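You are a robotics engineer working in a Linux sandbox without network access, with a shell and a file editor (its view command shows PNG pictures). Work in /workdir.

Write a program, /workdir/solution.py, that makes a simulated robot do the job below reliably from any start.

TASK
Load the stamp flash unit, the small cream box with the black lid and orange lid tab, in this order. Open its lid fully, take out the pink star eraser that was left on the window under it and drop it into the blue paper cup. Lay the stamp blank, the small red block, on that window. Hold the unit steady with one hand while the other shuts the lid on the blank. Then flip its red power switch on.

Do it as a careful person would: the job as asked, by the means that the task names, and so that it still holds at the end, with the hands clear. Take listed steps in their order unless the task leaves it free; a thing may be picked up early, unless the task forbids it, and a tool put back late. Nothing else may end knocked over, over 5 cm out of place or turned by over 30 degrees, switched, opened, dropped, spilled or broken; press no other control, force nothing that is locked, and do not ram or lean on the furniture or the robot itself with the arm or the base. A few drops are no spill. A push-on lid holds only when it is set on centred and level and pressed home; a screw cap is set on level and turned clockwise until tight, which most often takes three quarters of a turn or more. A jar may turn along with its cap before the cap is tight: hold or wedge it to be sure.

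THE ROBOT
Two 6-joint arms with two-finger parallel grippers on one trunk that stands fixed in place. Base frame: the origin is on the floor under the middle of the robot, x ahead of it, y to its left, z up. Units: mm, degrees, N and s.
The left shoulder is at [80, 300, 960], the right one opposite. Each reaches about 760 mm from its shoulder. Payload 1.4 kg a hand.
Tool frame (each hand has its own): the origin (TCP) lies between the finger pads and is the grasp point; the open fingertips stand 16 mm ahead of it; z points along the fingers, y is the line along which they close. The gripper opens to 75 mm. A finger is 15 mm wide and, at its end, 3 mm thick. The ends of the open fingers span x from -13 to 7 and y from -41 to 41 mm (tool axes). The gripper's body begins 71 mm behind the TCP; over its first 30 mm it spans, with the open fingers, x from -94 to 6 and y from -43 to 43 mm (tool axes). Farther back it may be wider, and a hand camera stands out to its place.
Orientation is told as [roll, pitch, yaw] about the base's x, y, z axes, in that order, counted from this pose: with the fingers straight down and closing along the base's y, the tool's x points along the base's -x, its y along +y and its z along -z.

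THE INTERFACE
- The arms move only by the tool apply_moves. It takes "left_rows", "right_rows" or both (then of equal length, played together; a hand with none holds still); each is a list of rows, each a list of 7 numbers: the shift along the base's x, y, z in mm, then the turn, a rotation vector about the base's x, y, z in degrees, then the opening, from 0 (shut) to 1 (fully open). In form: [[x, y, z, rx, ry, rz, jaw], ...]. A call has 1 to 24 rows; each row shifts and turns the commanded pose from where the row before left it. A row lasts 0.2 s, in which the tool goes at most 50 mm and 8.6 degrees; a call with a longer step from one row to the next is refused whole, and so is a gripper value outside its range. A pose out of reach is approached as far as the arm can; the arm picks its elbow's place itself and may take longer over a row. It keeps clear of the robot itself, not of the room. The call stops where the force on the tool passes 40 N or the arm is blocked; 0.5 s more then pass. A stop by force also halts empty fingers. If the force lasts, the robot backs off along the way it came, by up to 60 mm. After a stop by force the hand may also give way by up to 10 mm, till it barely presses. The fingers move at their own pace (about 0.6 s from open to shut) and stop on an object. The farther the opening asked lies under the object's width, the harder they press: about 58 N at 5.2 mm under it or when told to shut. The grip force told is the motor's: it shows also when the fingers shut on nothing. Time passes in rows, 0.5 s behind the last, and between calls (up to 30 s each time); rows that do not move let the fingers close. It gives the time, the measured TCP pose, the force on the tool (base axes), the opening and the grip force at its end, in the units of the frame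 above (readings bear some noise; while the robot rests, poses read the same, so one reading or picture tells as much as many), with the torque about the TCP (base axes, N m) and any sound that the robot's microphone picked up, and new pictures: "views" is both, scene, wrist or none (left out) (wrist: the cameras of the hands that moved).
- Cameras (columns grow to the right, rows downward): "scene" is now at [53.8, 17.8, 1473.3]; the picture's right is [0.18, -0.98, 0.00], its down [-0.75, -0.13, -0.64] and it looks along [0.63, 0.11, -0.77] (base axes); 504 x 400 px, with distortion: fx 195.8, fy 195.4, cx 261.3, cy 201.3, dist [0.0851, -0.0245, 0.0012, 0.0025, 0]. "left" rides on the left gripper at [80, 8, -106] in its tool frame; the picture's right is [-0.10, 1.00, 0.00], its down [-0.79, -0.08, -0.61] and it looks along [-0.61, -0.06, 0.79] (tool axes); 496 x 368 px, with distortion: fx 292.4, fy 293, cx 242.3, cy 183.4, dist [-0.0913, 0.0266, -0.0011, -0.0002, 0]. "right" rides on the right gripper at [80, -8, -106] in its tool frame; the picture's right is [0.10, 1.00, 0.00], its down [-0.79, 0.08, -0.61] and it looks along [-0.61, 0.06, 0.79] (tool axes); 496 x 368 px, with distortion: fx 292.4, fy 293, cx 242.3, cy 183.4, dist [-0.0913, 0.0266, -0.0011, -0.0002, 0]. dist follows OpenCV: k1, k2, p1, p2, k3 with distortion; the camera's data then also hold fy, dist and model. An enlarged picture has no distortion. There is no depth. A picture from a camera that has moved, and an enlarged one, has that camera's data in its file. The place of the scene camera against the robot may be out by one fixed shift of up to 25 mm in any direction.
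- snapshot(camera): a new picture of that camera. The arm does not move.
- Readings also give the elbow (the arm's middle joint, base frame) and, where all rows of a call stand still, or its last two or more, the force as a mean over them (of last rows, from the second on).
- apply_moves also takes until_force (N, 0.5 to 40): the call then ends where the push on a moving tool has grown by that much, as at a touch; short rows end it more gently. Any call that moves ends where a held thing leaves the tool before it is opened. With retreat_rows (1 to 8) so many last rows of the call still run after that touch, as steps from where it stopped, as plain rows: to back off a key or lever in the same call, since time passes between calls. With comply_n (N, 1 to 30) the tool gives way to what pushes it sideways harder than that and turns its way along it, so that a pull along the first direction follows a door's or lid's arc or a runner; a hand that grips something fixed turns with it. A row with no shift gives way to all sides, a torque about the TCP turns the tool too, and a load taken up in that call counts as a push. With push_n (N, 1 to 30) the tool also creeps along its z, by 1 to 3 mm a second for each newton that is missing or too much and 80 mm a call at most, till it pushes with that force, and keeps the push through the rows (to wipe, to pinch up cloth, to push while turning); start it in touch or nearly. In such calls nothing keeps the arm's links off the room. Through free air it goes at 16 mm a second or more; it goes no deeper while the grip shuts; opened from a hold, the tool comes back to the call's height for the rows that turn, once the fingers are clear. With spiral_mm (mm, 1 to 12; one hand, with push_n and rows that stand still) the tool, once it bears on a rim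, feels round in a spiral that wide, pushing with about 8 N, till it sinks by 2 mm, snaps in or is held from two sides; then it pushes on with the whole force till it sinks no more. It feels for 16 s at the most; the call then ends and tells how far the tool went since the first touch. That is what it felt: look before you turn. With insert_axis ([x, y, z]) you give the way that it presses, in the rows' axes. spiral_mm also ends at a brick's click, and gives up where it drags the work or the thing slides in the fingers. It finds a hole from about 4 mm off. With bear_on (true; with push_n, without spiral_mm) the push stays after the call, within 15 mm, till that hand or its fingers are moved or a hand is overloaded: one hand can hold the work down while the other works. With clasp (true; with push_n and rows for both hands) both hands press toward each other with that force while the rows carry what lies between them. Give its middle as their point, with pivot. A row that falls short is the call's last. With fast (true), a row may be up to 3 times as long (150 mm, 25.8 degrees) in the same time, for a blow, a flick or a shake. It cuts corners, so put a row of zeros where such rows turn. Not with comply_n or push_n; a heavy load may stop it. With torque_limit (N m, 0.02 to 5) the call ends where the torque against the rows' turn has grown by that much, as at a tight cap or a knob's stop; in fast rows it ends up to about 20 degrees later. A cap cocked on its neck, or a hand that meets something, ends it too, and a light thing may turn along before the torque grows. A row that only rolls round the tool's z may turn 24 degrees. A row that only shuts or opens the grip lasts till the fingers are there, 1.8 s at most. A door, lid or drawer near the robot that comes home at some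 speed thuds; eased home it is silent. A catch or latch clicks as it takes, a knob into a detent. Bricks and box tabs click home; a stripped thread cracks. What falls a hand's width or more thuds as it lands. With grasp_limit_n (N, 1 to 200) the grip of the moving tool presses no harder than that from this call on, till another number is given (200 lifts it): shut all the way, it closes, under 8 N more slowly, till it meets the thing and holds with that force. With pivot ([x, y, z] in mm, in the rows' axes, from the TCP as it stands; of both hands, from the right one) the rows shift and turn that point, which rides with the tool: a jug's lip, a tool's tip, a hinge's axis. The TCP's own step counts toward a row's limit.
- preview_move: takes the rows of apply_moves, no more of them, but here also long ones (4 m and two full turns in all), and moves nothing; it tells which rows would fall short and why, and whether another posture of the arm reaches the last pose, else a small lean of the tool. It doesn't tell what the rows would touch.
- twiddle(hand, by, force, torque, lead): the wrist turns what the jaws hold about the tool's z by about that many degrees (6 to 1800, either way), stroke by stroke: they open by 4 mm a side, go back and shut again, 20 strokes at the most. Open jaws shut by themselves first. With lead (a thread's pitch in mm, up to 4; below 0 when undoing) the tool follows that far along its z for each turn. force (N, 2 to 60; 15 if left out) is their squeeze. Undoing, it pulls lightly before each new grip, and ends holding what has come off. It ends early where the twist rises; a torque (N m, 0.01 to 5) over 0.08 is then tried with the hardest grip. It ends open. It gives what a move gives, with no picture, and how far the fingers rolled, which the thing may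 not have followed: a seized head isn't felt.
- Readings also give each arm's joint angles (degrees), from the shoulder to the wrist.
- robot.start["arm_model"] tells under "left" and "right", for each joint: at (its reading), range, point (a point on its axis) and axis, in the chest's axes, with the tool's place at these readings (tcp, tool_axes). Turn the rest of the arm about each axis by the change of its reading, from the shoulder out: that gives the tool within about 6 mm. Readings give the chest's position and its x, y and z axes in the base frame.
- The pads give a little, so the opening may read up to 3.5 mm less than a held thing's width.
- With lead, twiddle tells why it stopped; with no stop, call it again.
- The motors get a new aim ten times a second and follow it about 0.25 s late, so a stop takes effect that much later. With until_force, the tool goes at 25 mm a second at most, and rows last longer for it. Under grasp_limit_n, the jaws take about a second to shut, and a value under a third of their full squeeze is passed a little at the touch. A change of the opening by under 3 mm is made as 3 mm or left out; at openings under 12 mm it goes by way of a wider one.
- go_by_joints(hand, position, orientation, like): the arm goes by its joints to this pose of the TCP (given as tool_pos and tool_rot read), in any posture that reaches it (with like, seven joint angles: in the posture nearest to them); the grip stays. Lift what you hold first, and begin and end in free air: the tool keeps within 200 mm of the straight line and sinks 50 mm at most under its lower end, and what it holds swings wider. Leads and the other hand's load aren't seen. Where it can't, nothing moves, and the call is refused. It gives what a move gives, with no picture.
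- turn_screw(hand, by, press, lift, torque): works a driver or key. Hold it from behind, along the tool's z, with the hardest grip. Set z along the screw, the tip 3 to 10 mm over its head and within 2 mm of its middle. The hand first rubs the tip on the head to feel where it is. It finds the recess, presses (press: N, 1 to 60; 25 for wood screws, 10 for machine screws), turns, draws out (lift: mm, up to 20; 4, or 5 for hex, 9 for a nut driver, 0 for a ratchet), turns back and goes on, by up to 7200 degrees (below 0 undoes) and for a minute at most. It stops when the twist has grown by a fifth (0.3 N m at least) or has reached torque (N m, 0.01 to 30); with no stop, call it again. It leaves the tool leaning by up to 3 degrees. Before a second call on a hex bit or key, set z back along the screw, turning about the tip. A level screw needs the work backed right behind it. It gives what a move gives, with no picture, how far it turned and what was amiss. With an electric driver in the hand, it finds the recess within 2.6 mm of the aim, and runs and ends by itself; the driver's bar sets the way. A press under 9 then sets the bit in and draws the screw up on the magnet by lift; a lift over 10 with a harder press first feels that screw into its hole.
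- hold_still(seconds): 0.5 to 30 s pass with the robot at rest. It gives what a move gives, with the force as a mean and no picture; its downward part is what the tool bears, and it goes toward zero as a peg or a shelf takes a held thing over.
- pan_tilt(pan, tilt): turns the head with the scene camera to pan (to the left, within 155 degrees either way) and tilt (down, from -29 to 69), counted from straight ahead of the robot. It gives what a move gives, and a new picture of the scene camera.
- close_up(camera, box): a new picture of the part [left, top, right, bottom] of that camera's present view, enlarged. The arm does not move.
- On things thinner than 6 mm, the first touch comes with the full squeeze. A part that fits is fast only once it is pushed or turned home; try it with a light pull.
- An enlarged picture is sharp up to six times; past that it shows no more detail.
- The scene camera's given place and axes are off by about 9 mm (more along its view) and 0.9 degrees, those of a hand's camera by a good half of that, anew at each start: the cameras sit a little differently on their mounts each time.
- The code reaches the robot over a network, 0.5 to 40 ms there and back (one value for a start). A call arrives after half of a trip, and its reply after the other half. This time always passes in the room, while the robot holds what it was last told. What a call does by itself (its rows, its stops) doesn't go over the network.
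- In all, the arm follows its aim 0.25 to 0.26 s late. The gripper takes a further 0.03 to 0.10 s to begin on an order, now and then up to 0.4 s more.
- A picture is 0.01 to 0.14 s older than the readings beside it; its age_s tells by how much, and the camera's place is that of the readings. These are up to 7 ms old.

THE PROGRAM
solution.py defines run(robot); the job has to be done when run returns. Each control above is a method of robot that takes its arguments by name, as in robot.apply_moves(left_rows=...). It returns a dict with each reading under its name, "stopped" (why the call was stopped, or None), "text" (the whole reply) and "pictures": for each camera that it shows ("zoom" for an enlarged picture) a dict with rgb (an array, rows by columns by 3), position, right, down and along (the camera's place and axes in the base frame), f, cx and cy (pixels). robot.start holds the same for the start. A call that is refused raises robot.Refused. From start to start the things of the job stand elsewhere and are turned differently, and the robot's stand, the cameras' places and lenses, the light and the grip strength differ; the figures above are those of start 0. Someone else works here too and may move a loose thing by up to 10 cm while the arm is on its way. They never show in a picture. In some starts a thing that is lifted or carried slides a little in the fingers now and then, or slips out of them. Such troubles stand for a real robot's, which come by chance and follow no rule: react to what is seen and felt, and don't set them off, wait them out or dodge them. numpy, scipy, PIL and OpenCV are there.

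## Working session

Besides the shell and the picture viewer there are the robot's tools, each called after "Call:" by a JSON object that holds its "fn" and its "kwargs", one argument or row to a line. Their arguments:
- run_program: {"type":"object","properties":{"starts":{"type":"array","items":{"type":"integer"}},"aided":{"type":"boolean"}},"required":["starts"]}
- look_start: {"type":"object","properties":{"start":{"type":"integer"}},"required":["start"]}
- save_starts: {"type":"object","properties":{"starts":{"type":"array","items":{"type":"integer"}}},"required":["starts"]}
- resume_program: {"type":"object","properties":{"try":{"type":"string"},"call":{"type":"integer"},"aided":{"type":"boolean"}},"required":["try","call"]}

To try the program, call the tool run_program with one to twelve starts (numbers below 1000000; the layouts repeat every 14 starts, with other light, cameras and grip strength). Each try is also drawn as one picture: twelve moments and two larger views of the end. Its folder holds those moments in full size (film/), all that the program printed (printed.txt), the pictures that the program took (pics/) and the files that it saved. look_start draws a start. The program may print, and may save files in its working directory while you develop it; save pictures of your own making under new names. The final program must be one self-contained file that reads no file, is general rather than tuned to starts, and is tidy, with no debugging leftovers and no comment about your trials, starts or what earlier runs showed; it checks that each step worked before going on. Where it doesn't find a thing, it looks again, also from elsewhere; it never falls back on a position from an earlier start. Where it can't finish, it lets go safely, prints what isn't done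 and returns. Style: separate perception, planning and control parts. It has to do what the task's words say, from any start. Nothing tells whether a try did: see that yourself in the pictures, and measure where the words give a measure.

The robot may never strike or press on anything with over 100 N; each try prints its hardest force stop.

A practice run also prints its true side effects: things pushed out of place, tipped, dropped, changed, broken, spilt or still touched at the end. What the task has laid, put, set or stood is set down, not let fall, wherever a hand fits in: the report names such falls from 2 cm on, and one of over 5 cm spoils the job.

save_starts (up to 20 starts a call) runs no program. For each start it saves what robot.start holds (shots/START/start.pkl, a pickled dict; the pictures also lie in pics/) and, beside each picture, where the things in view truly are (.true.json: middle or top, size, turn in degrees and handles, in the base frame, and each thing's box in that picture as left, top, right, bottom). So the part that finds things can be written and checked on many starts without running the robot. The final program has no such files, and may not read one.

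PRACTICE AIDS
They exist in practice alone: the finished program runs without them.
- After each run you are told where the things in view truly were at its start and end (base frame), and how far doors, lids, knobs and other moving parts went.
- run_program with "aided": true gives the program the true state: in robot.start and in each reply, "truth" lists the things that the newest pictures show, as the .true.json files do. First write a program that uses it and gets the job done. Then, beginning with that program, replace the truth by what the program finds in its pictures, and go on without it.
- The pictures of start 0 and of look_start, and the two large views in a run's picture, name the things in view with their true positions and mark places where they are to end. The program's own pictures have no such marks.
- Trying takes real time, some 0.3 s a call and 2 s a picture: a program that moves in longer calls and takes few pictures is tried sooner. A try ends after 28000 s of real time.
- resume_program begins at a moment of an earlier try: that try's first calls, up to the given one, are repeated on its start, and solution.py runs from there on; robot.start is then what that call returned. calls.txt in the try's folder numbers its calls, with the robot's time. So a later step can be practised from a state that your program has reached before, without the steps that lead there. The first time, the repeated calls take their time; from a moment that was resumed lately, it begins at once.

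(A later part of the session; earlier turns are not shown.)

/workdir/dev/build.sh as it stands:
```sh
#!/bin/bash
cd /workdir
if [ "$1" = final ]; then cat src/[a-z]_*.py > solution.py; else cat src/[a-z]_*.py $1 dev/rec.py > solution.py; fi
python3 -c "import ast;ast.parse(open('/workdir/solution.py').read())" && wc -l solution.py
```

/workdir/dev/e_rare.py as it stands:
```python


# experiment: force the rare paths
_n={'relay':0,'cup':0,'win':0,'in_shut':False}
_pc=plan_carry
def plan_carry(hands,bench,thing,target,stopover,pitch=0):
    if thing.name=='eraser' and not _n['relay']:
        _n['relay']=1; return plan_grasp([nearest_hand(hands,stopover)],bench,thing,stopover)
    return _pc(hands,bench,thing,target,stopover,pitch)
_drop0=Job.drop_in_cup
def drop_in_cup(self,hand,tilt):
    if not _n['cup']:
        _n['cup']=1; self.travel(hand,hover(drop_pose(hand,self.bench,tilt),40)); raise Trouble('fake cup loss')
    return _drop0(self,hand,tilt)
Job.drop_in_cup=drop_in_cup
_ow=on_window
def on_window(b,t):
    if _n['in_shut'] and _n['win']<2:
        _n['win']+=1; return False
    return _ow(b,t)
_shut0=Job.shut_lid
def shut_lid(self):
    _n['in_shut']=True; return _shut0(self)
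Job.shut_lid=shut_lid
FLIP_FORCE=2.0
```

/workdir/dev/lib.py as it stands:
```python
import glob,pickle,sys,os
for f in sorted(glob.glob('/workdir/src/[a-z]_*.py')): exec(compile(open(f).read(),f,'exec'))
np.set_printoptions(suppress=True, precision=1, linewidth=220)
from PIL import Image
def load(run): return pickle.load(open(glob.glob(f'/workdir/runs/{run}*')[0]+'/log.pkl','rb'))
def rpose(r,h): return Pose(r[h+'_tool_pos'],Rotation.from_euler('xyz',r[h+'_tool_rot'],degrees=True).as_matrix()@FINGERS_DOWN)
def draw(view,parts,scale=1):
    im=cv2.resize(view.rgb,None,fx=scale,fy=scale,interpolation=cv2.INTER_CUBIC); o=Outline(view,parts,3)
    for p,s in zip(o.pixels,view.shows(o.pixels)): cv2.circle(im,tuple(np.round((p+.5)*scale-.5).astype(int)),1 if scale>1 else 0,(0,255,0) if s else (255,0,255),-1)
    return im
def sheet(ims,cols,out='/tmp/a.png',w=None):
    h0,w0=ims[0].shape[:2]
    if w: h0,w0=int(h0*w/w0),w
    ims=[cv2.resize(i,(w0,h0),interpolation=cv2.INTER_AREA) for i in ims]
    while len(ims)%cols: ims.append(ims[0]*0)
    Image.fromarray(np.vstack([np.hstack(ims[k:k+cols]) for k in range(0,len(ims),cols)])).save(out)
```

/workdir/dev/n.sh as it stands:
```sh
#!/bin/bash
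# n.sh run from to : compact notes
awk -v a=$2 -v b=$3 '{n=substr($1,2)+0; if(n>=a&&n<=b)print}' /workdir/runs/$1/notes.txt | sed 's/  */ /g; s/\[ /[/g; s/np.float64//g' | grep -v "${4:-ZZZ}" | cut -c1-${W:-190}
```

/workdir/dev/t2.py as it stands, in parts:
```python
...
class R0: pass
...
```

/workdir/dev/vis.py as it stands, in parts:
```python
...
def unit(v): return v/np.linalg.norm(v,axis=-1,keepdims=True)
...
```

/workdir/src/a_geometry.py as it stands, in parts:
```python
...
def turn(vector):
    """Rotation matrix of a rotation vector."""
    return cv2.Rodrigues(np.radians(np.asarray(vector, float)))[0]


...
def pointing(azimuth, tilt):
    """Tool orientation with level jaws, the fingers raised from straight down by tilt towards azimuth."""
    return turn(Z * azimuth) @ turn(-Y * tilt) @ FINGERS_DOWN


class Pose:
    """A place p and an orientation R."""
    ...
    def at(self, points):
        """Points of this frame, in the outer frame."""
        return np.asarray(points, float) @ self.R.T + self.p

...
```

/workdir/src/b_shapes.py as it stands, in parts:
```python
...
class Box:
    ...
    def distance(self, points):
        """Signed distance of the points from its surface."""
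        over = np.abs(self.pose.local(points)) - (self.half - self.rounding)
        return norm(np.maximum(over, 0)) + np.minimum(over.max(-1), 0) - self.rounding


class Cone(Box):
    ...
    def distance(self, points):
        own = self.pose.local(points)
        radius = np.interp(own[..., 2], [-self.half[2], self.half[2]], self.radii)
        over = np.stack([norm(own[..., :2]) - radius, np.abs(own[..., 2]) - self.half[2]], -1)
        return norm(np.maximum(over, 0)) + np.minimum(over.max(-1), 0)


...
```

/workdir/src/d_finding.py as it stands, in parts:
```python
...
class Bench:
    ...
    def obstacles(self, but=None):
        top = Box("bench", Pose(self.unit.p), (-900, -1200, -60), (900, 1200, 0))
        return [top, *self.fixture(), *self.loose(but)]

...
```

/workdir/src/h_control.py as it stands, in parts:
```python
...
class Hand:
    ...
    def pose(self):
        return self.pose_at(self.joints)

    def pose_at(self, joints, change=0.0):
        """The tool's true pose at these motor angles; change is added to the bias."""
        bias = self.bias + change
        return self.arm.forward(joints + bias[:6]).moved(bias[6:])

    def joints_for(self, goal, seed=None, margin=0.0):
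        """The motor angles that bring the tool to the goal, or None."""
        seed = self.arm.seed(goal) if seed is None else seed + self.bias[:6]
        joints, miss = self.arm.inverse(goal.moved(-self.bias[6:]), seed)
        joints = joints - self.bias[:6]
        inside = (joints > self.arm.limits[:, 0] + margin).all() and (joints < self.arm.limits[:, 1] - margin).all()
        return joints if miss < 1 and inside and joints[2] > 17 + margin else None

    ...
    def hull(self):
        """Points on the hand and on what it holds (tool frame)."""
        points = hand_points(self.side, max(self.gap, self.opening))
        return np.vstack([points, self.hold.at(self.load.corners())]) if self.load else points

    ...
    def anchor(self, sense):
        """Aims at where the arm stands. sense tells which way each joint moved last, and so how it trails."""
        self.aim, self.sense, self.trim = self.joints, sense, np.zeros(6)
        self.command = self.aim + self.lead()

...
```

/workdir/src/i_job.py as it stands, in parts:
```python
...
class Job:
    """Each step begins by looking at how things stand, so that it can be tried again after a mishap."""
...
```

Call:
{"fn": "run_program", "kwargs": {
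  "starts": [2,3,6],
  "aided": true
}}

```text
start 2: the program ran to its end; ended at 74 s after 53 calls; force stops 0; side effects: none; picture: runs/020_start2/film.png
truly, at the start (base frame, mm): flash unit lid middle [633.0, -37.0, 991.0], turned to -0.0 degrees (shut 0.0, open 100.0); treat cup middle [476.0, -292.0, 915.0], turned -103.0 degrees; stamp blank middle [477.0, 172.0, 891.0], turned -12.0 degrees; stamp flash unit middle [620.0, -50.0, 931.0], turned -45.0 degrees; stamp flash unit power switch middle [497.0, -74.0, 916.0], turned to -0.0 degrees (shut 0.0, open 48.0); sign pouch middle [470.0, 400.0, 881.0], turned -91.0 degrees; sign pouch middle [474.0, 394.0, 882.0], turned -93.0 degrees; bunting flag middle [475.0, -420.0, 880.0], its own corners [[410.0, -365.0, 880.0], [410.0, -475.0, 880.0], [540.0, -475.0, 880.0], [540.0, -365.0, 880.0]], 100% lying open; mini notebook drawer middle [581.0, 318.0, 759.0], slid to 0.0 (shut 0.0, open 315.0); heat bench ribbon spool drawer middle [581.0, -348.0, 759.0], slid to 0.0 (shut 0.0, open 315.0); laminator power switch middle [580.0, 425.0, 934.0], turned to -0.0 degrees (shut 0.0, open 48.0); bar tack machine sew button middle [582.0, -490.0, 934.0], slid to -0.0 (shut 0.0, open 3.0); stamp flash unit flash button middle [624.0, -145.0, 964.0], slid to -0.0 (shut 0.0, open 3.0); presser foot middle [660.0, -326.0, 995.0], slid to 30.0 (shut 0.0, open 30.0); bar tack machine power switch middle [587.0, -570.0, 984.0], turned to -0.0 degrees (shut 0.0, open 48.0); laminator middle [710.0, 390.0, 960.0], turned -90.0 degrees
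truly, at the end (base frame, mm): flash unit lid middle [689.0, 19.0, 1055.0], turned to 100.0 degrees (shut 0.0, open 100.0); star eraser middle [620.0, -48.0, 967.0], turned -90.0 degrees; treat cup middle [476.0, -292.0, 915.0], turned -103.0 degrees; stamp blank middle [477.0, 172.0, 891.0], turned -12.0 degrees; flash window top [622.0, -48.0, 960.0], turned -45.0 degrees; stamp flash unit middle [620.0, -50.0, 931.0], turned -45.0 degrees; stamp flash unit power switch middle [497.0, -74.0, 916.0], turned to -0.0 degrees (shut 0.0, open 48.0); sign pouch middle [474.0, 394.0, 882.0], turned -93.0 degrees; sign pouch middle [470.0, 400.0, 881.0], turned -91.0 degrees; bunting flag middle [475.0, -420.0, 880.0], its own corners [[410.0, -365.0, 880.0], [410.0, -475.0, 880.0], [540.0, -475.0, 880.0], [540.0, -365.0, 880.0]], 100% lying open; laminator power switch middle [580.0, 425.0, 934.0], turned to -0.0 degrees (shut 0.0, open 48.0); bar tack machine sew button middle [582.0, -490.0, 934.0], slid to -0.0 (shut 0.0, open 3.0); bar tack machine power switch middle [587.0, -570.0, 984.0], turned to -0.0 degrees (shut 0.0, open 48.0); tacker needle bar middle [650.0, -355.0, 1026.0], slid to -0.0 (shut 0.0, open 40.0); thread reel middle [650.0, -490.0, 1154.0], turned -90.0 degrees; presser foot middle [660.0, -326.0, 995.0], slid to 30.0 (shut 0.0, open 30.0)
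truly, parts that move: flash unit lid turns from 0 (shut) to 100 (open) degrees: -0 at the start, -0 to 100 on the way, 100 at the end; stamp flash unit power switch turns from 0 (shut) to 48 (open) degrees: -0 at the start, -0 to -0 on the way, -0 at the end; mini notebook drawer slides from 0 (shut) to 315 (open) mm: 0 at the start, 0 to 0 on the way, 0 at the end; heat bench ribbon spool drawer slides from 0 (shut) to 315 (open) mm: 0 at the start, 0 to 0 on the way, 0 at the end; laminator power switch turns from 0 (shut) to 48 (open) degrees: -0 at the start, -0 to -0 on the way, -0 at the end; bar tack machine sew button slides from 0 (shut) to 3 (open) mm: -0 at the start, -0 to -0 on the way, -0 at the end; stamp flash unit flash button slides from 0 (shut) to 3 (open) mm: -0 at the start, -0 to -0 on the way, -0 at the end; presser foot slides from 0 (shut) to 30 (open) mm: 30 at the start, 30 to 30 on the way, 30 at the end
Giving up (string indices must be integers, not 'str'). Not done: drop the eraser into the cup; lay the blank on the window; shut the lid; switch the unit on

start 3: the program ran to its end; ended at 72 s after 52 calls; force stops 0; side effects: none; picture: runs/020_start3/film.png
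truly, at the start (base frame, mm): flash unit lid middle [733.0, 63.0, 991.0], turned to -0.0 degrees (shut 0.0, open 100.0); treat cup middle [603.0, -145.0, 915.0], turned 93.0 degrees; stamp blank middle [631.0, 254.0, 891.0], turned 91.0 degrees; stamp flash unit middle [720.0, 50.0, 931.0], turned -45.0 degrees; stamp flash unit power switch middle [597.0, 26.0, 916.0], turned to -0.0 degrees (shut 0.0, open 48.0); bunting flag middle [575.0, -320.0, 880.0], its own corners [[510.0, -265.0, 880.0], [510.0, -375.0, 880.0], [640.0, -375.0, 880.0], [640.0, -265.0, 880.0]], 100% lying open; sign pouch middle [574.0, 494.0, 882.0], turned -93.0 degrees; sign pouch middle [570.0, 500.0, 881.0], turned -91.0 degrees; heat bench ribbon spool drawer middle [681.0, -248.0, 759.0], slid to 0.0 (shut 0.0, open 315.0); mini notebook drawer middle [681.0, 418.0, 759.0], slid to 0.0 (shut 0.0, open 315.0); bar tack machine power switch middle [687.0, -470.0, 984.0], turned to -0.0 degrees (shut 0.0, open 48.0); presser foot middle [760.0, -226.0, 995.0], slid to 30.0 (shut 0.0, open 30.0); stamp flash unit flash button middle [724.0, -45.0, 964.0], slid to -0.0 (shut 0.0, open 3.0)
truly, at the end (base frame, mm): flash unit lid middle [789.0, 119.0, 1055.0], turned to 100.0 degrees (shut 0.0, open 100.0); star eraser middle [720.0, 52.0, 967.0], turned -90.0 degrees; treat cup middle [603.0, -145.0, 915.0], turned 93.0 degrees; stamp blank middle [631.0, 254.0, 891.0], turned 91.0 degrees; flash window top [722.0, 52.0, 960.0], turned -45.0 degrees; stamp flash unit middle [720.0, 50.0, 931.0], turned -45.0 degrees; stamp flash unit power switch middle [597.0, 26.0, 916.0], turned to -0.0 degrees (shut 0.0, open 48.0); bunting flag middle [575.0, -320.0, 880.0], its own corners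 [[510.0, -265.0, 880.0], [510.0, -375.0, 880.0], [640.0, -375.0, 880.0], [640.0, -265.0, 880.0]], 100% lying open; sign pouch middle [570.0, 500.0, 881.0], turned -91.0 degrees; sign pouch middle [574.0, 494.0, 882.0], turned -93.0 degrees; bar tack machine power switch middle [687.0, -470.0, 984.0], turned to -0.0 degrees (shut 0.0, open 48.0); bar tack machine sew button middle [682.0, -390.0, 934.0], slid to -0.0 (shut 0.0, open 3.0); laminator power switch middle [680.0, 525.0, 934.0], turned to -0.0 degrees (shut 0.0, open 48.0); thread reel middle [750.0, -390.0, 1154.0], turned -90.0 degrees; tacker handwheel middle [750.0, -523.0, 1085.0], turned to 0.0 degrees (shut 0.0, open 360.0); tacker needle bar middle [750.0, -255.0, 1026.0], slid to -0.0 (shut 0.0, open 40.0)
truly, parts that move: flash unit lid turns from 0 (shut) to 100 (open) degrees: -0 at the start, -0 to 100 on the way, 100 at the end; stamp flash unit power switch turns from 0 (shut) to 48 (open) degrees: -0 at the start, -0 to -0 on the way, -0 at the end; heat bench ribbon spool drawer slides from 0 (shut) to 315 (open) mm: 0 at the start, 0 to 0 on the way, 0 at the end; mini notebook drawer slides from 0 (shut) to 315 (open) mm: 0 at the start, 0 to 0 on the way, 0 at the end; bar tack machine power switch turns from 0 (shut) to 48 (open) degrees: -0 at the start, -0 to -0 on the way, -0 at the end; presser foot slides from 0 (shut) to 30 (open) mm: 30 at the start, 30 to 30 on the way, 30 at the end; stamp flash unit flash button slides from 0 (shut) to 3 (open) mm: -0 at the start, -0 to -0 on the way, -0 at the end; laminator power switch turns from 0 (shut) to 48 (open) degrees: -0 at the start, -0 to -0 on the way, -0 at the end
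Giving up (string indices must be integers, not 'str'). Not done: drop the eraser into the cup; lay the blank on the window; shut the lid; switch the unit on

start 6: the program ran to its end; ended at 75 s after 54 calls; force stops 0; side effects: none; picture: runs/020_start6/film.png
truly, at the start (base frame, mm): flash unit lid middle [683.0, -87.0, 991.0], turned to -0.0 degrees (shut 0.0, open 100.0); treat cup middle [510.0, -348.0, 915.0], turned 73.0 degrees; stamp blank middle [534.0, 76.0, 891.0], turned -30.0 degrees; stamp flash unit middle [670.0, -100.0, 931.0], turned -45.0 degrees; stamp flash unit power switch middle [547.0, -124.0, 916.0], turned to -0.0 degrees (shut 0.0, open 48.0); sign pouch middle [520.0, 350.0, 881.0], turned -91.0 degrees; sign pouch middle [524.0, 344.0, 882.0], turned -93.0 degrees; mini notebook drawer middle [631.0, 268.0, 759.0], slid to 0.0 (shut 0.0, open 315.0); bunting flag middle [525.0, -470.0, 880.0], its own corners [[460.0, -415.0, 880.0], [460.0, -525.0, 880.0], [590.0, -525.0, 880.0], [590.0, -415.0, 880.0]], 100% lying open; heat bench ribbon spool drawer middle [631.0, -398.0, 759.0], slid to 0.0 (shut 0.0, open 315.0); laminator middle [760.0, 340.0, 960.0], turned -90.0 degrees; stamp flash unit flash button middle [674.0, -195.0, 964.0], slid to -0.0 (shut 0.0, open 3.0); presser foot middle [710.0, -376.0, 995.0], slid to 30.0 (shut 0.0, open 30.0)
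truly, at the end (base frame, mm): flash unit lid middle [739.0, -31.0, 1055.0], turned to 100.0 degrees (shut 0.0, open 100.0); star eraser middle [670.0, -98.0, 967.0], turned -90.0 degrees; treat cup middle [510.0, -348.0, 915.0], turned 73.0 degrees; stamp blank middle [534.0, 76.0, 891.0], turned -30.0 degrees; flash window top [672.0, -98.0, 960.0], turned -45.0 degrees; stamp flash unit middle [670.0, -100.0, 931.0], turned -45.0 degrees; stamp flash unit power switch middle [547.0, -124.0, 916.0], turned to -0.0 degrees (shut 0.0, open 48.0); bunting flag middle [525.0, -470.0, 880.0], its own corners [[460.0, -415.0, 880.0], [460.0, -525.0, 880.0], [590.0, -525.0, 880.0], [590.0, -415.0, 880.0]], 100% lying open; sign pouch middle [520.0, 350.0, 881.0], turned -91.0 degrees; sign pouch middle [524.0, 344.0, 882.0], turned -93.0 degrees; laminator power switch middle [630.0, 375.0, 934.0], turned to -0.0 degrees (shut 0.0, open 48.0); bar tack machine sew button middle [632.0, -540.0, 934.0], slid to -0.0 (shut 0.0, open 3.0); tacker needle bar middle [700.0, -405.0, 1026.0], slid to -0.0 (shut 0.0, open 40.0); presser foot middle [710.0, -376.0, 995.0], slid to 30.0 (shut 0.0, open 30.0); bar tack machine power switch middle [637.0, -620.0, 984.0], turned to -0.0 degrees (shut 0.0, open 48.0); thread reel middle [700.0, -540.0, 1154.0], turned -90.0 degrees
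truly, parts that move: flash unit lid turns from 0 (shut) to 100 (open) degrees: -0 at the start, -0 to 100 on the way, 100 at the end; stamp flash unit power switch turns from 0 (shut) to 48 (open) degrees: -0 at the start, -0 to -0 on the way, -0 at the end; mini notebook drawer slides from 0 (shut) to 315 (open) mm: 0 at the start, 0 to 0 on the way, 0 at the end; heat bench ribbon spool drawer slides from 0 (shut) to 315 (open) mm: 0 at the start, 0 to 0 on the way, 0 at the end; stamp flash unit flash button slides from 0 (shut) to 3 (open) mm: -0 at the start, -0 to -0 on the way, -0 at the end; presser foot slides from 0 (shut) to 30 (open) mm: 30 at the start, 30 to 30 on the way, 30 at the end; laminator power switch turns from 0 (shut) to 48 (open) degrees: -0 at the start, -0 to -0 on the way, -0 at the end; bar tack machine power switch turns from 0 (shut) to 48 (open) degrees: -0 at the start, -0 to -0 on the way, -0 at the end
Giving up (string indices must be integers, not 'str'). Not done: drop the eraser into the cup; lay the blank on the window; shut the lid; switch the unit on
```

```bash
cd /workdir/dev; sed -i "s/_n\[/_cnt[/g; s/^_n=/_cnt=/" e_rare.py; ./build.sh dev/e_rare.py
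```

```text
1787 solution.py
```

Call:
{"fn": "run_program", "kwargs": {
  "starts": [2,3,6],
  "aided": true
}}

```text
start 2: the program ran to its end; ended at 341 s after 216 calls; force stops 0; side effects: none; picture: runs/021_start2/film.png
truly, at the start (base frame, mm): flash unit lid middle [633.0, -37.0, 991.0], turned to -0.0 degrees (shut 0.0, open 100.0); treat cup middle [476.0, -292.0, 915.0], turned -103.0 degrees; stamp blank middle [477.0, 172.0, 891.0], turned -12.0 degrees; stamp flash unit middle [620.0, -50.0, 931.0], turned -45.0 degrees; stamp flash unit power switch middle [497.0, -74.0, 916.0], turned to -0.0 degrees (shut 0.0, open 48.0); sign pouch middle [470.0, 400.0, 881.0], turned -91.0 degrees; sign pouch middle [474.0, 394.0, 882.0], turned -93.0 degrees; bunting flag middle [475.0, -420.0, 880.0], its own corners [[410.0, -365.0, 880.0], [410.0, -475.0, 880.0], [540.0, -475.0, 880.0], [540.0, -365.0, 880.0]], 100% lying open; mini notebook drawer middle [581.0, 318.0, 759.0], slid to 0.0 (shut 0.0, open 315.0); heat bench ribbon spool drawer middle [581.0, -348.0, 759.0], slid to 0.0 (shut 0.0, open 315.0); laminator power switch middle [580.0, 425.0, 934.0], turned to -0.0 degrees (shut 0.0, open 48.0); bar tack machine sew button middle [582.0, -490.0, 934.0], slid to -0.0 (shut 0.0, open 3.0); stamp flash unit flash button middle [624.0, -145.0, 964.0], slid to -0.0 (shut 0.0, open 3.0); presser foot middle [660.0, -326.0, 995.0], slid to 30.0 (shut 0.0, open 30.0); bar tack machine power switch middle [587.0, -570.0, 984.0], turned to -0.0 degrees (shut 0.0, open 48.0); laminator middle [710.0, 390.0, 960.0], turned -90.0 degrees
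truly, at the end (base frame, mm): flash unit lid middle [689.0, 19.0, 1055.0], turned to 100.0 degrees (shut 0.0, open 100.0); treat cup middle [476.0, -292.0, 915.0], turned -103.0 degrees; stamp blank middle [619.0, -44.0, 971.0], turned -30.0 degrees; flash window top [622.0, -48.0, 960.0], turned -45.0 degrees; stamp flash unit middle [620.0, -50.0, 931.0], turned -45.0 degrees; stamp flash unit power switch middle [497.0, -74.0, 916.0], turned to -0.0 degrees (shut 0.0, open 48.0); stamp flash unit flash button middle [624.0, -145.0, 964.0], slid to -0.0 (shut 0.0, open 3.0); sign pouch middle [470.0, 400.0, 881.0], turned -91.0 degrees; sign pouch middle [474.0, 394.0, 882.0], turned -93.0 degrees; presser foot middle [660.0, -326.0, 995.0], slid to 30.0 (shut 0.0, open 30.0); laminator power switch middle [580.0, 425.0, 934.0], turned to -0.0 degrees (shut 0.0, open 48.0); bunting flag middle [475.0, -420.0, 880.0], its own corners [[410.0, -365.0, 880.0], [410.0, -475.0, 880.0], [540.0, -475.0, 880.0], [540.0, -365.0, 880.0]], 100% lying open; heat bench ribbon spool drawer middle [581.0, -348.0, 759.0], slid to 0.0 (shut 0.0, open 315.0); laminator middle [710.0, 390.0, 960.0], turned -90.0 degrees; bar tack machine sew button middle [582.0, -490.0, 934.0], slid to -0.0 (shut 0.0, open 3.0); mini notebook drawer middle [581.0, 318.0, 759.0], slid to 0.0 (shut 0.0, open 315.0)
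truly, parts that move: flash unit lid turns from 0 (shut) to 100 (open) degrees: -0 at the start, -0 to 100 on the way, 100 at the end; stamp flash unit power switch turns from 0 (shut) to 48 (open) degrees: -0 at the start, -0 to -0 on the way, -0 at the end; mini notebook drawer slides from 0 (shut) to 315 (open) mm: 0 at the start, 0 to 0 on the way, 0 at the end; heat bench ribbon spool drawer slides from 0 (shut) to 315 (open) mm: 0 at the start, 0 to 0 on the way, 0 at the end; laminator power switch turns from 0 (shut) to 48 (open) degrees: -0 at the start, -0 to -0 on the way, -0 at the end; bar tack machine sew button slides from 0 (shut) to 3 (open) mm: -0 at the start, -0 to -0 on the way, -0 at the end; stamp flash unit flash button slides from 0 (shut) to 3 (open) mm: -0 at the start, -0 to -0 on the way, -0 at the end; presser foot slides from 0 (shut) to 30 (open) mm: 30 at the start, 30 to 30 on the way, 30 at the end
bin_eraser: the eraser is no longer where it was
bin_eraser: fake cup loss
shut_lid: the blank is no longer on the window
shut_lid: found no free way for the right hand
shut_lid: found no free way for the right hand
shut_lid: found no free way for the right hand
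shut_lid: found no free way for the right hand
Giving up (found no free way for the right hand). Not done: shut the lid; switch the unit on
clear_hands: found no free way for the right hand
clear_hands: found no free way for the right hand
clear_hands: found no free way for the right hand
clear_hands: found no free way for the right hand
clear_hands: found no free way for the right hand
The hands could not be parked.

start 3: the program ran to its end; ended at 563 s after 347 calls; force stops 0; side effects: none; picture: runs/021_start3/film.png
truly, at the start (base frame, mm): flash unit lid middle [733.0, 63.0, 991.0], turned to -0.0 degrees (shut 0.0, open 100.0); treat cup middle [603.0, -145.0, 915.0], turned 93.0 degrees; stamp blank middle [631.0, 254.0, 891.0], turned 91.0 degrees; stamp flash unit middle [720.0, 50.0, 931.0], turned -45.0 degrees; stamp flash unit power switch middle [597.0, 26.0, 916.0], turned to -0.0 degrees (shut 0.0, open 48.0); bunting flag middle [575.0, -320.0, 880.0], its own corners [[510.0, -265.0, 880.0], [510.0, -375.0, 880.0], [640.0, -375.0, 880.0], [640.0, -265.0, 880.0]], 100% lying open; sign pouch middle [574.0, 494.0, 882.0], turned -93.0 degrees; sign pouch middle [570.0, 500.0, 881.0], turned -91.0 degrees; heat bench ribbon spool drawer middle [681.0, -248.0, 759.0], slid to 0.0 (shut 0.0, open 315.0); mini notebook drawer middle [681.0, 418.0, 759.0], slid to 0.0 (shut 0.0, open 315.0); bar tack machine power switch middle [687.0, -470.0, 984.0], turned to -0.0 degrees (shut 0.0, open 48.0); presser foot middle [760.0, -226.0, 995.0], slid to 30.0 (shut 0.0, open 30.0); stamp flash unit flash button middle [724.0, -45.0, 964.0], slid to -0.0 (shut 0.0, open 3.0)
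truly, at the end (base frame, mm): flash unit lid middle [733.0, 63.0, 992.0], turned to 0.2 degrees (shut 0.0, open 100.0); treat cup middle [603.0, -145.0, 915.0], turned 93.0 degrees; stamp flash unit middle [720.0, 50.0, 931.0], turned -45.0 degrees; stamp flash unit power switch middle [598.0, 27.0, 928.0], turned to 48.0 degrees (shut 0.0, open 48.0); sign pouch middle [570.0, 500.0, 881.0], turned -91.0 degrees; sign pouch middle [574.0, 494.0, 882.0], turned -93.0 degrees; bunting flag middle [575.0, -320.0, 880.0], its own corners [[510.0, -265.0, 880.0], [510.0, -375.0, 880.0], [640.0, -375.0, 880.0], [640.0, -265.0, 880.0]], 100% lying open; bar tack machine power switch middle [687.0, -470.0, 984.0], turned to -0.0 degrees (shut 0.0, open 48.0); bar tack machine sew button middle [682.0, -390.0, 934.0], slid to -0.0 (shut 0.0, open 3.0); laminator power switch middle [680.0, 525.0, 934.0], turned to -0.0 degrees (shut 0.0, open 48.0); thread reel middle [750.0, -390.0, 1154.0], turned -90.0 degrees; tacker handwheel middle [750.0, -523.0, 1085.0], turned to 0.0 degrees (shut 0.0, open 360.0); tacker needle bar middle [750.0, -255.0, 1026.0], slid to -0.0 (shut 0.0, open 40.0); presser foot middle [760.0, -226.0, 995.0], slid to 30.0 (shut 0.0, open 30.0)
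truly, parts that move: flash unit lid turns from 0 (shut) to 100 (open) degrees: -0 at the start, -0 to 100 on the way, 0.2 at the end; stamp flash unit power switch turns from 0 (shut) to 48 (open) degrees: -0 at the start, -0 to 48 on the way, 48 at the end; heat bench ribbon spool drawer slides from 0 (shut) to 315 (open) mm: 0 at the start, 0 to 0 on the way, 0 at the end; mini notebook drawer slides from 0 (shut) to 315 (open) mm: 0 at the start, 0 to 0 on the way, 0 at the end; bar tack machine power switch turns from 0 (shut) to 48 (open) degrees: -0 at the start, -0 to -0 on the way, -0 at the end; presser foot slides from 0 (shut) to 30 (open) mm: 30 at the start, 30 to 30 on the way, 30 at the end; stamp flash unit flash button slides from 0 (shut) to 3 (open) mm: -0 at the start, -0 to -0 on the way, -0 at the end; laminator power switch turns from 0 (shut) to 48 (open) degrees: -0 at the start, -0 to -0 on the way, -0 at the end
bin_eraser: fake cup loss
shut_lid: the blank is no longer on the window
switch_on: the switch is still off
Done: the eraser is in the cup, the blank lies under the shut lid, and the unit is on.

start 6: the program ran to its end; ended at 548 s after 345 calls; force stops 0; side effects: none; picture: runs/021_start6/film.png
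truly, at the start (base frame, mm): flash unit lid middle [683.0, -87.0, 991.0], turned to -0.0 degrees (shut 0.0, open 100.0); treat cup middle [510.0, -348.0, 915.0], turned 73.0 degrees; stamp blank middle [534.0, 76.0, 891.0], turned -30.0 degrees; stamp flash unit middle [670.0, -100.0, 931.0], turned -45.0 degrees; stamp flash unit power switch middle [547.0, -124.0, 916.0], turned to -0.0 degrees (shut 0.0, open 48.0); sign pouch middle [520.0, 350.0, 881.0], turned -91.0 degrees; sign pouch middle [524.0, 344.0, 882.0], turned -93.0 degrees; mini notebook drawer middle [631.0, 268.0, 759.0], slid to 0.0 (shut 0.0, open 315.0); bunting flag middle [525.0, -470.0, 880.0], its own corners [[460.0, -415.0, 880.0], [460.0, -525.0, 880.0], [590.0, -525.0, 880.0], [590.0, -415.0, 880.0]], 100% lying open; heat bench ribbon spool drawer middle [631.0, -398.0, 759.0], slid to 0.0 (shut 0.0, open 315.0); laminator middle [760.0, 340.0, 960.0], turned -90.0 degrees; stamp flash unit flash button middle [674.0, -195.0, 964.0], slid to -0.0 (shut 0.0, open 3.0); presser foot middle [710.0, -376.0, 995.0], slid to 30.0 (shut 0.0, open 30.0)
truly, at the end (base frame, mm): flash unit lid middle [683.0, -87.0, 992.0], turned to 0.2 degrees (shut 0.0, open 100.0); treat cup middle [510.0, -348.0, 915.0], turned 73.0 degrees; stamp blank middle [674.0, -95.0, 971.0], turned -71.0 degrees; stamp flash unit middle [670.0, -100.0, 931.0], turned -45.0 degrees; stamp flash unit power switch middle [548.0, -123.0, 928.0], turned to 48.0 degrees (shut 0.0, open 48.0); sign pouch middle [520.0, 350.0, 881.0], turned -91.0 degrees; sign pouch middle [524.0, 344.0, 882.0], turned -93.0 degrees; bunting flag middle [525.0, -470.0, 880.0], its own corners [[460.0, -415.0, 880.0], [460.0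, -525.0, 880.0], [590.0, -525.0, 880.0], [590.0, -415.0, 880.0]], 100% lying open; laminator power switch middle [630.0, 375.0, 934.0], turned to -0.0 degrees (shut 0.0, open 48.0); bar tack machine sew button middle [632.0, -540.0, 934.0], slid to -0.0 (shut 0.0, open 3.0); tacker needle bar middle [700.0, -405.0, 1026.0], slid to -0.0 (shut 0.0, open 40.0); presser foot middle [710.0, -376.0, 995.0], slid to 30.0 (shut 0.0, open 30.0); bar tack machine power switch middle [637.0, -620.0, 984.0], turned to -0.0 degrees (shut 0.0, open 48.0); thread reel middle [700.0, -540.0, 1154.0], turned -90.0 degrees; stamp flash unit flash button middle [674.0, -195.0, 964.0], slid to -0.0 (shut 0.0, open 3.0); heat bench ribbon spool drawer middle [631.0, -398.0, 759.0], slid to 0.0 (shut 0.0, open 315.0)
truly, parts that move: flash unit lid turns from 0 (shut) to 100 (open) degrees: -0 at the start, -0 to 100 on the way, 0.2 at the end; stamp flash unit power switch turns from 0 (shut) to 48 (open) degrees: -0 at the start, -0 to 48 on the way, 48 at the end; mini notebook drawer slides from 0 (shut) to 315 (open) mm: 0 at the start, 0 to 0 on the way, 0 at the end; heat bench ribbon spool drawer slides from 0 (shut) to 315 (open) mm: 0 at the start, 0 to 0 on the way, 0 at the end; stamp flash unit flash button slides from 0 (shut) to 3 (open) mm: -0 at the start, -0 to -0 on the way, -0 at the end; presser foot slides from 0 (shut) to 30 (open) mm: 30 at the start, 30 to 30 on the way, 30 at the end; laminator power switch turns from 0 (shut) to 48 (open) degrees: -0 at the start, -0 to -0 on the way, -0 at the end; bar tack machine power switch turns from 0 (shut) to 48 (open) degrees: -0 at the start, -0 to -0 on the way, -0 at the end
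bin_eraser: fake cup loss
shut_lid: the blank is no longer on the window
switch_on: the switch is still off
Done: the eraser is in the cup, the blank lies under the shut lid, and the unit is on.
```

```bash
cd /workdir; dev/n.sh 021_start2 195 220 | head -40; dev/n.sh 021_start2 50 70 | grep "thing\|PRINT\|fix"; python3 - <<'E'
import pickle,numpy as np
L=pickle.load(open('runs/021_start2/log.pkl','rb'))
for i in range(203,len(L)):
    n,k,r=L[i]
    if 'right_rows' in k: print(i,n,r.get('right_joint angles'),r.get('right_tool_pos'),r.get('right_tool_rot'), r.get('right_finger_gap'),r.get('right_ft_force'), np.sum(k['right_rows'],0)[:6].round(1))
E
```

```text
[196] settle left [-92. 101.6 218.2] err [0.3 0.2 -2.1] [0.2 -0.2 0.1] n 4
[197] settle left [-63. 101.6 218.2] err [-1.7 0.1 0.3] [0.1 -0.6 0.1] n 1
[198] gap left 25.00 26.00 0.00
[199] travel right err [0. 1.5 -1.2]
[200] fix right OK [-50.5 -155.1 173.6] d [3.4 0.1 -0.1] [-0. -0.2 -0.1] x [0.6 0. 0. 0. ] share 0.93 bod114/136 but23/23 dis36/36 lev11/12 lid70/73 pla28/29 tab0/0 win73/73
[201] travel right err [-0.7 -1.1 -1.1]
[202] fix right OK [-47.8 -108.3 121.4] d [-1.2 -1. -2.9] [-0.2 0.5 0.4] x [0.9 0. 0. 0. ] share 0.56 bod22/43 but5/9 dis15/15 lid73/82 pla14/14 tab11/11 win9/90
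[203] gap right 0.00 0.00 27.10
[205] settle right [-49.8 -87.6 95.4] err [0.3 0.1 0.8] [0.3 -0.9 0.1] n 2
[206] push right F [0. 0. -8.] lag [1.5 -0.1 -2.9] rot [1.1 -0.7 -0.2] ft [-0.6 -0.1 6.1] ang -9.2 gap 0.00
[206] bear [-0.5 0.4 6.1] [1.5 -0.1 -2.9]
[208] thing blank True [613.2 -22. 961.4] u [-4.7 3.5 80. ] 150 0
[208] PRINT shut_lid: the blank is no longer on the window
[208] == shut_lid 1 t 323.20
[210] gap left 34.00 34.00 0.00
[212] travel left err [-0.3 0.8 2.9]
[213] gap left 75.00 75.00 0.10
[215] gap right 8.00 8.00 0.20
[216] PRINT shut_lid: found no free way for the right hand
[216] == shut_lid 2 t 340.60
[216] PRINT shut_lid: found no free way for the right hand
[216] == shut_lid 3 t 340.60
[216] PRINT shut_lid: found no free way for the right hand
[216] == shut_lid 4 t 340.60
[216] PRINT shut_lid: found no free way for the right hand
[216] PRINT Giving up (found no free way for the right hand). Not done: shut the lid; switch the unit on
[216] PRINT clear_hands: found no free way for the right hand
[216] PRINT clear_hands: found no free way for the right hand
[216] PRINT clear_hands: found no free way for the right hand
[216] PRINT clear_hands: found no free way for the right hand
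[216] PRINT clear_hands: found no free way for the right hand
[216] PRINT The hands could not be parked.
[51] thing cup True [470. -269.5 881.4] u [69.6 -272.6 0. ] -5 0
[53] thing eraser True [616.5 -26.1 961.4] u [0.5 3. 80. ] 36 0
[55] fix right OK [-72.9 -148.3 177.5] d [-21.1 8.3 3.3] [-1.6 -1.2 2.8] x [0.3 0. 0. 0. ] share 0.93 bod124/145 but23/23 dis36/36 lev8/10 lid85/85 pla28/29 tab0/0 win81/85
[59] fix right OK [-11.8 -23.3 152.8] d [0.1 -0.1 -2.6] [-0.5 0.2 0.4] x [-0.1 0.3 0.7 -0.5] share 0.91 bod45/66 but16/16 era45/51 lid75/75 tab0/0 win82/82
[61] fix right OK [-6.5 -11.7 129.1] d [-0. 0. 0.8] [-0. -0.2 0. ] x [0.3 -0.6 -0.2 -1. ] share 0.89 bod47/69 but22/22 era42/50 lid62/62 tab0/0 win80/80
203 apply_moves [13.4, 12.2, 0.0, 116.0, -18.3, 51.7, -9.3] [511.2, -92.0, 1002.1] [12.0, -74.2, 41.0] 0.0 [1.3, 1.2, -1.1] [0. 0. 0. 0. 0. 0.]
204 apply_moves [15.2, 18.5, 0.0, 115.9, -25.3, 53.0, -8.2] [523.1, -76.1, 972.0] [13.0, -74.5, 40.3] 0.0 [-3.0, -1.2, 1.6] [ 13.6  18.9 -34.    0.4   0.1   0. ]
205 apply_moves [15.1, 18.5, 0.0, 115.8, -26.5, 53.0, -8.1] [525.7, -75.6, 976.7] [11.2, -75.6, 42.0] 0.0 [-3.2, -0.9, 0.2] [ 2.1  0.6  3.7  0.4 -0.9 -0.2]
206 apply_moves [15.1, 19.4, 0.0, 116.9, -28.9, 53.2, -8.2] [526.3, -76.6, 968.0] [10.0, -75.9, 42.9] 0.0 [-0.5, 0.4, 6.1] [-19.5  -9.2 -56.   -3.2   9.1  -0.7]
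214 apply_moves [14.9, 19.4, 0.0, 117.0, -29.6, 53.0, -8.4] [527.8, -77.5, 970.3] [7.9, -76.5, 45.0] 0.0 [0.4, 0.6, 1.3] [18.6  4.2 42.6  2.8 -9.6  0.6]
215 apply_moves [14.9, 19.5, 0.0, 117.2, -30.3, 53.0, -8.4] [528.0, -77.6, 970.1] [7.1, -76.8, 45.7] 8.0 [0.0, 0.0, 2.4] [0. 0. 0. 0. 0. 0.]
216 apply_moves [9.3, 9.9, 0.0, 126.3, -29.3, 47.6, -10.4] [495.8, -121.1, 984.3] [5.5, -77.5, 47.3] 8.0 [3.5, 0.9, -1.1] [-32.  -43.5  23.    0.4  -1.8   0.2]
```

```bash
cd /workdir/dev; cat > t12.py <<'E'
from t2 import *
L=load('021_start2'); r=R0(); r.start=L[0][2]; job=Job(r); b=job.bench
b.unit=Pose((614,-27.8,881.4),turn(Z*-45)); b.lid=100; b.cup.place=Pose((470,-269.5,881.4)); b.blank.place=Pose((613,-22,961.4),turn(Z*150))
job.rig.state=L[216][2]; h=job.hands[1]; h.opening=8
job.rig.state=L[205][2]; d=b.unit.at((-49.5,-87.5,96.2))-h.pose.p; h.bias[6:]=d; print(d)
job.rig.state=L[216][2]; h.anchor(np.zeros(6))
goal=Pose((360,-400,1080),pointing(-18,45)); end=h.joints_for(goal); up=-np.eye(6)[1]; ob=b.obstacles(); P=h.hull()
def near(j):
    pl=h.pose_at(j).at(P); k=min(ob,key=lambda o:o.distance(pl).min()); return f'{k.name[:4]}{k.distance(pl).min():.0f}'
print(h.aim,end)
for first in (0,5,12,23):
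    route=[h.aim,h.aim+up*first,end]
    print(first,[[near(j) for j in np.linspace(a,c,int(np.abs(c-a).max()/2)+2)][:14] for a,c in zip(route,route[1:])])
E
python3 t12.py
```

```text
[-8.6 20.9  0.9]
[  9.3   9.9 126.4 -29.3  47.7 -10.4] [-22.6 -15.5 104.2  46.5  86.8  -3.2]
0 [['benc26', 'benc26'], ['benc26', 'cup28', 'cup25', 'cup21', 'cup17', 'cup15', 'cup15', 'cup17', 'cup18', 'cup22', 'cup27', 'cup33', 'cup40', 'cup47']]
5 [['benc26', 'cup29', 'cup29', 'cup29'], ['cup29', 'cup27', 'cup24', 'cup21', 'cup18', 'cup17', 'cup18', 'cup21', 'cup24', 'cup29', 'cup35', 'cup41', 'cup48', 'cup55']]
12 [['benc26', 'cup29', 'cup29', 'cup29', 'cup28', 'cup31', 'cup37', 'cup45'], ['cup45', 'cup44', 'cup42', 'cup42', 'cup42', 'cup43', 'cup45', 'cup47', 'cup50', 'cup53', 'cup57', 'cup62', 'cup67', 'cup73']]
23 [['benc26', 'cup29', 'cup29', 'cup28', 'cup29', 'cup34', 'cup42', 'cup52', 'cup62', 'cup73', 'cup84', 'cup96', 'cup107'], ['cup107', 'cup106', 'cup105', 'cup103', 'cup101', 'cup100', 'cup100', 'cup100', 'cup100', 'cup101', 'cup102', 'cup104', 'cup106', 'cup109']]
```

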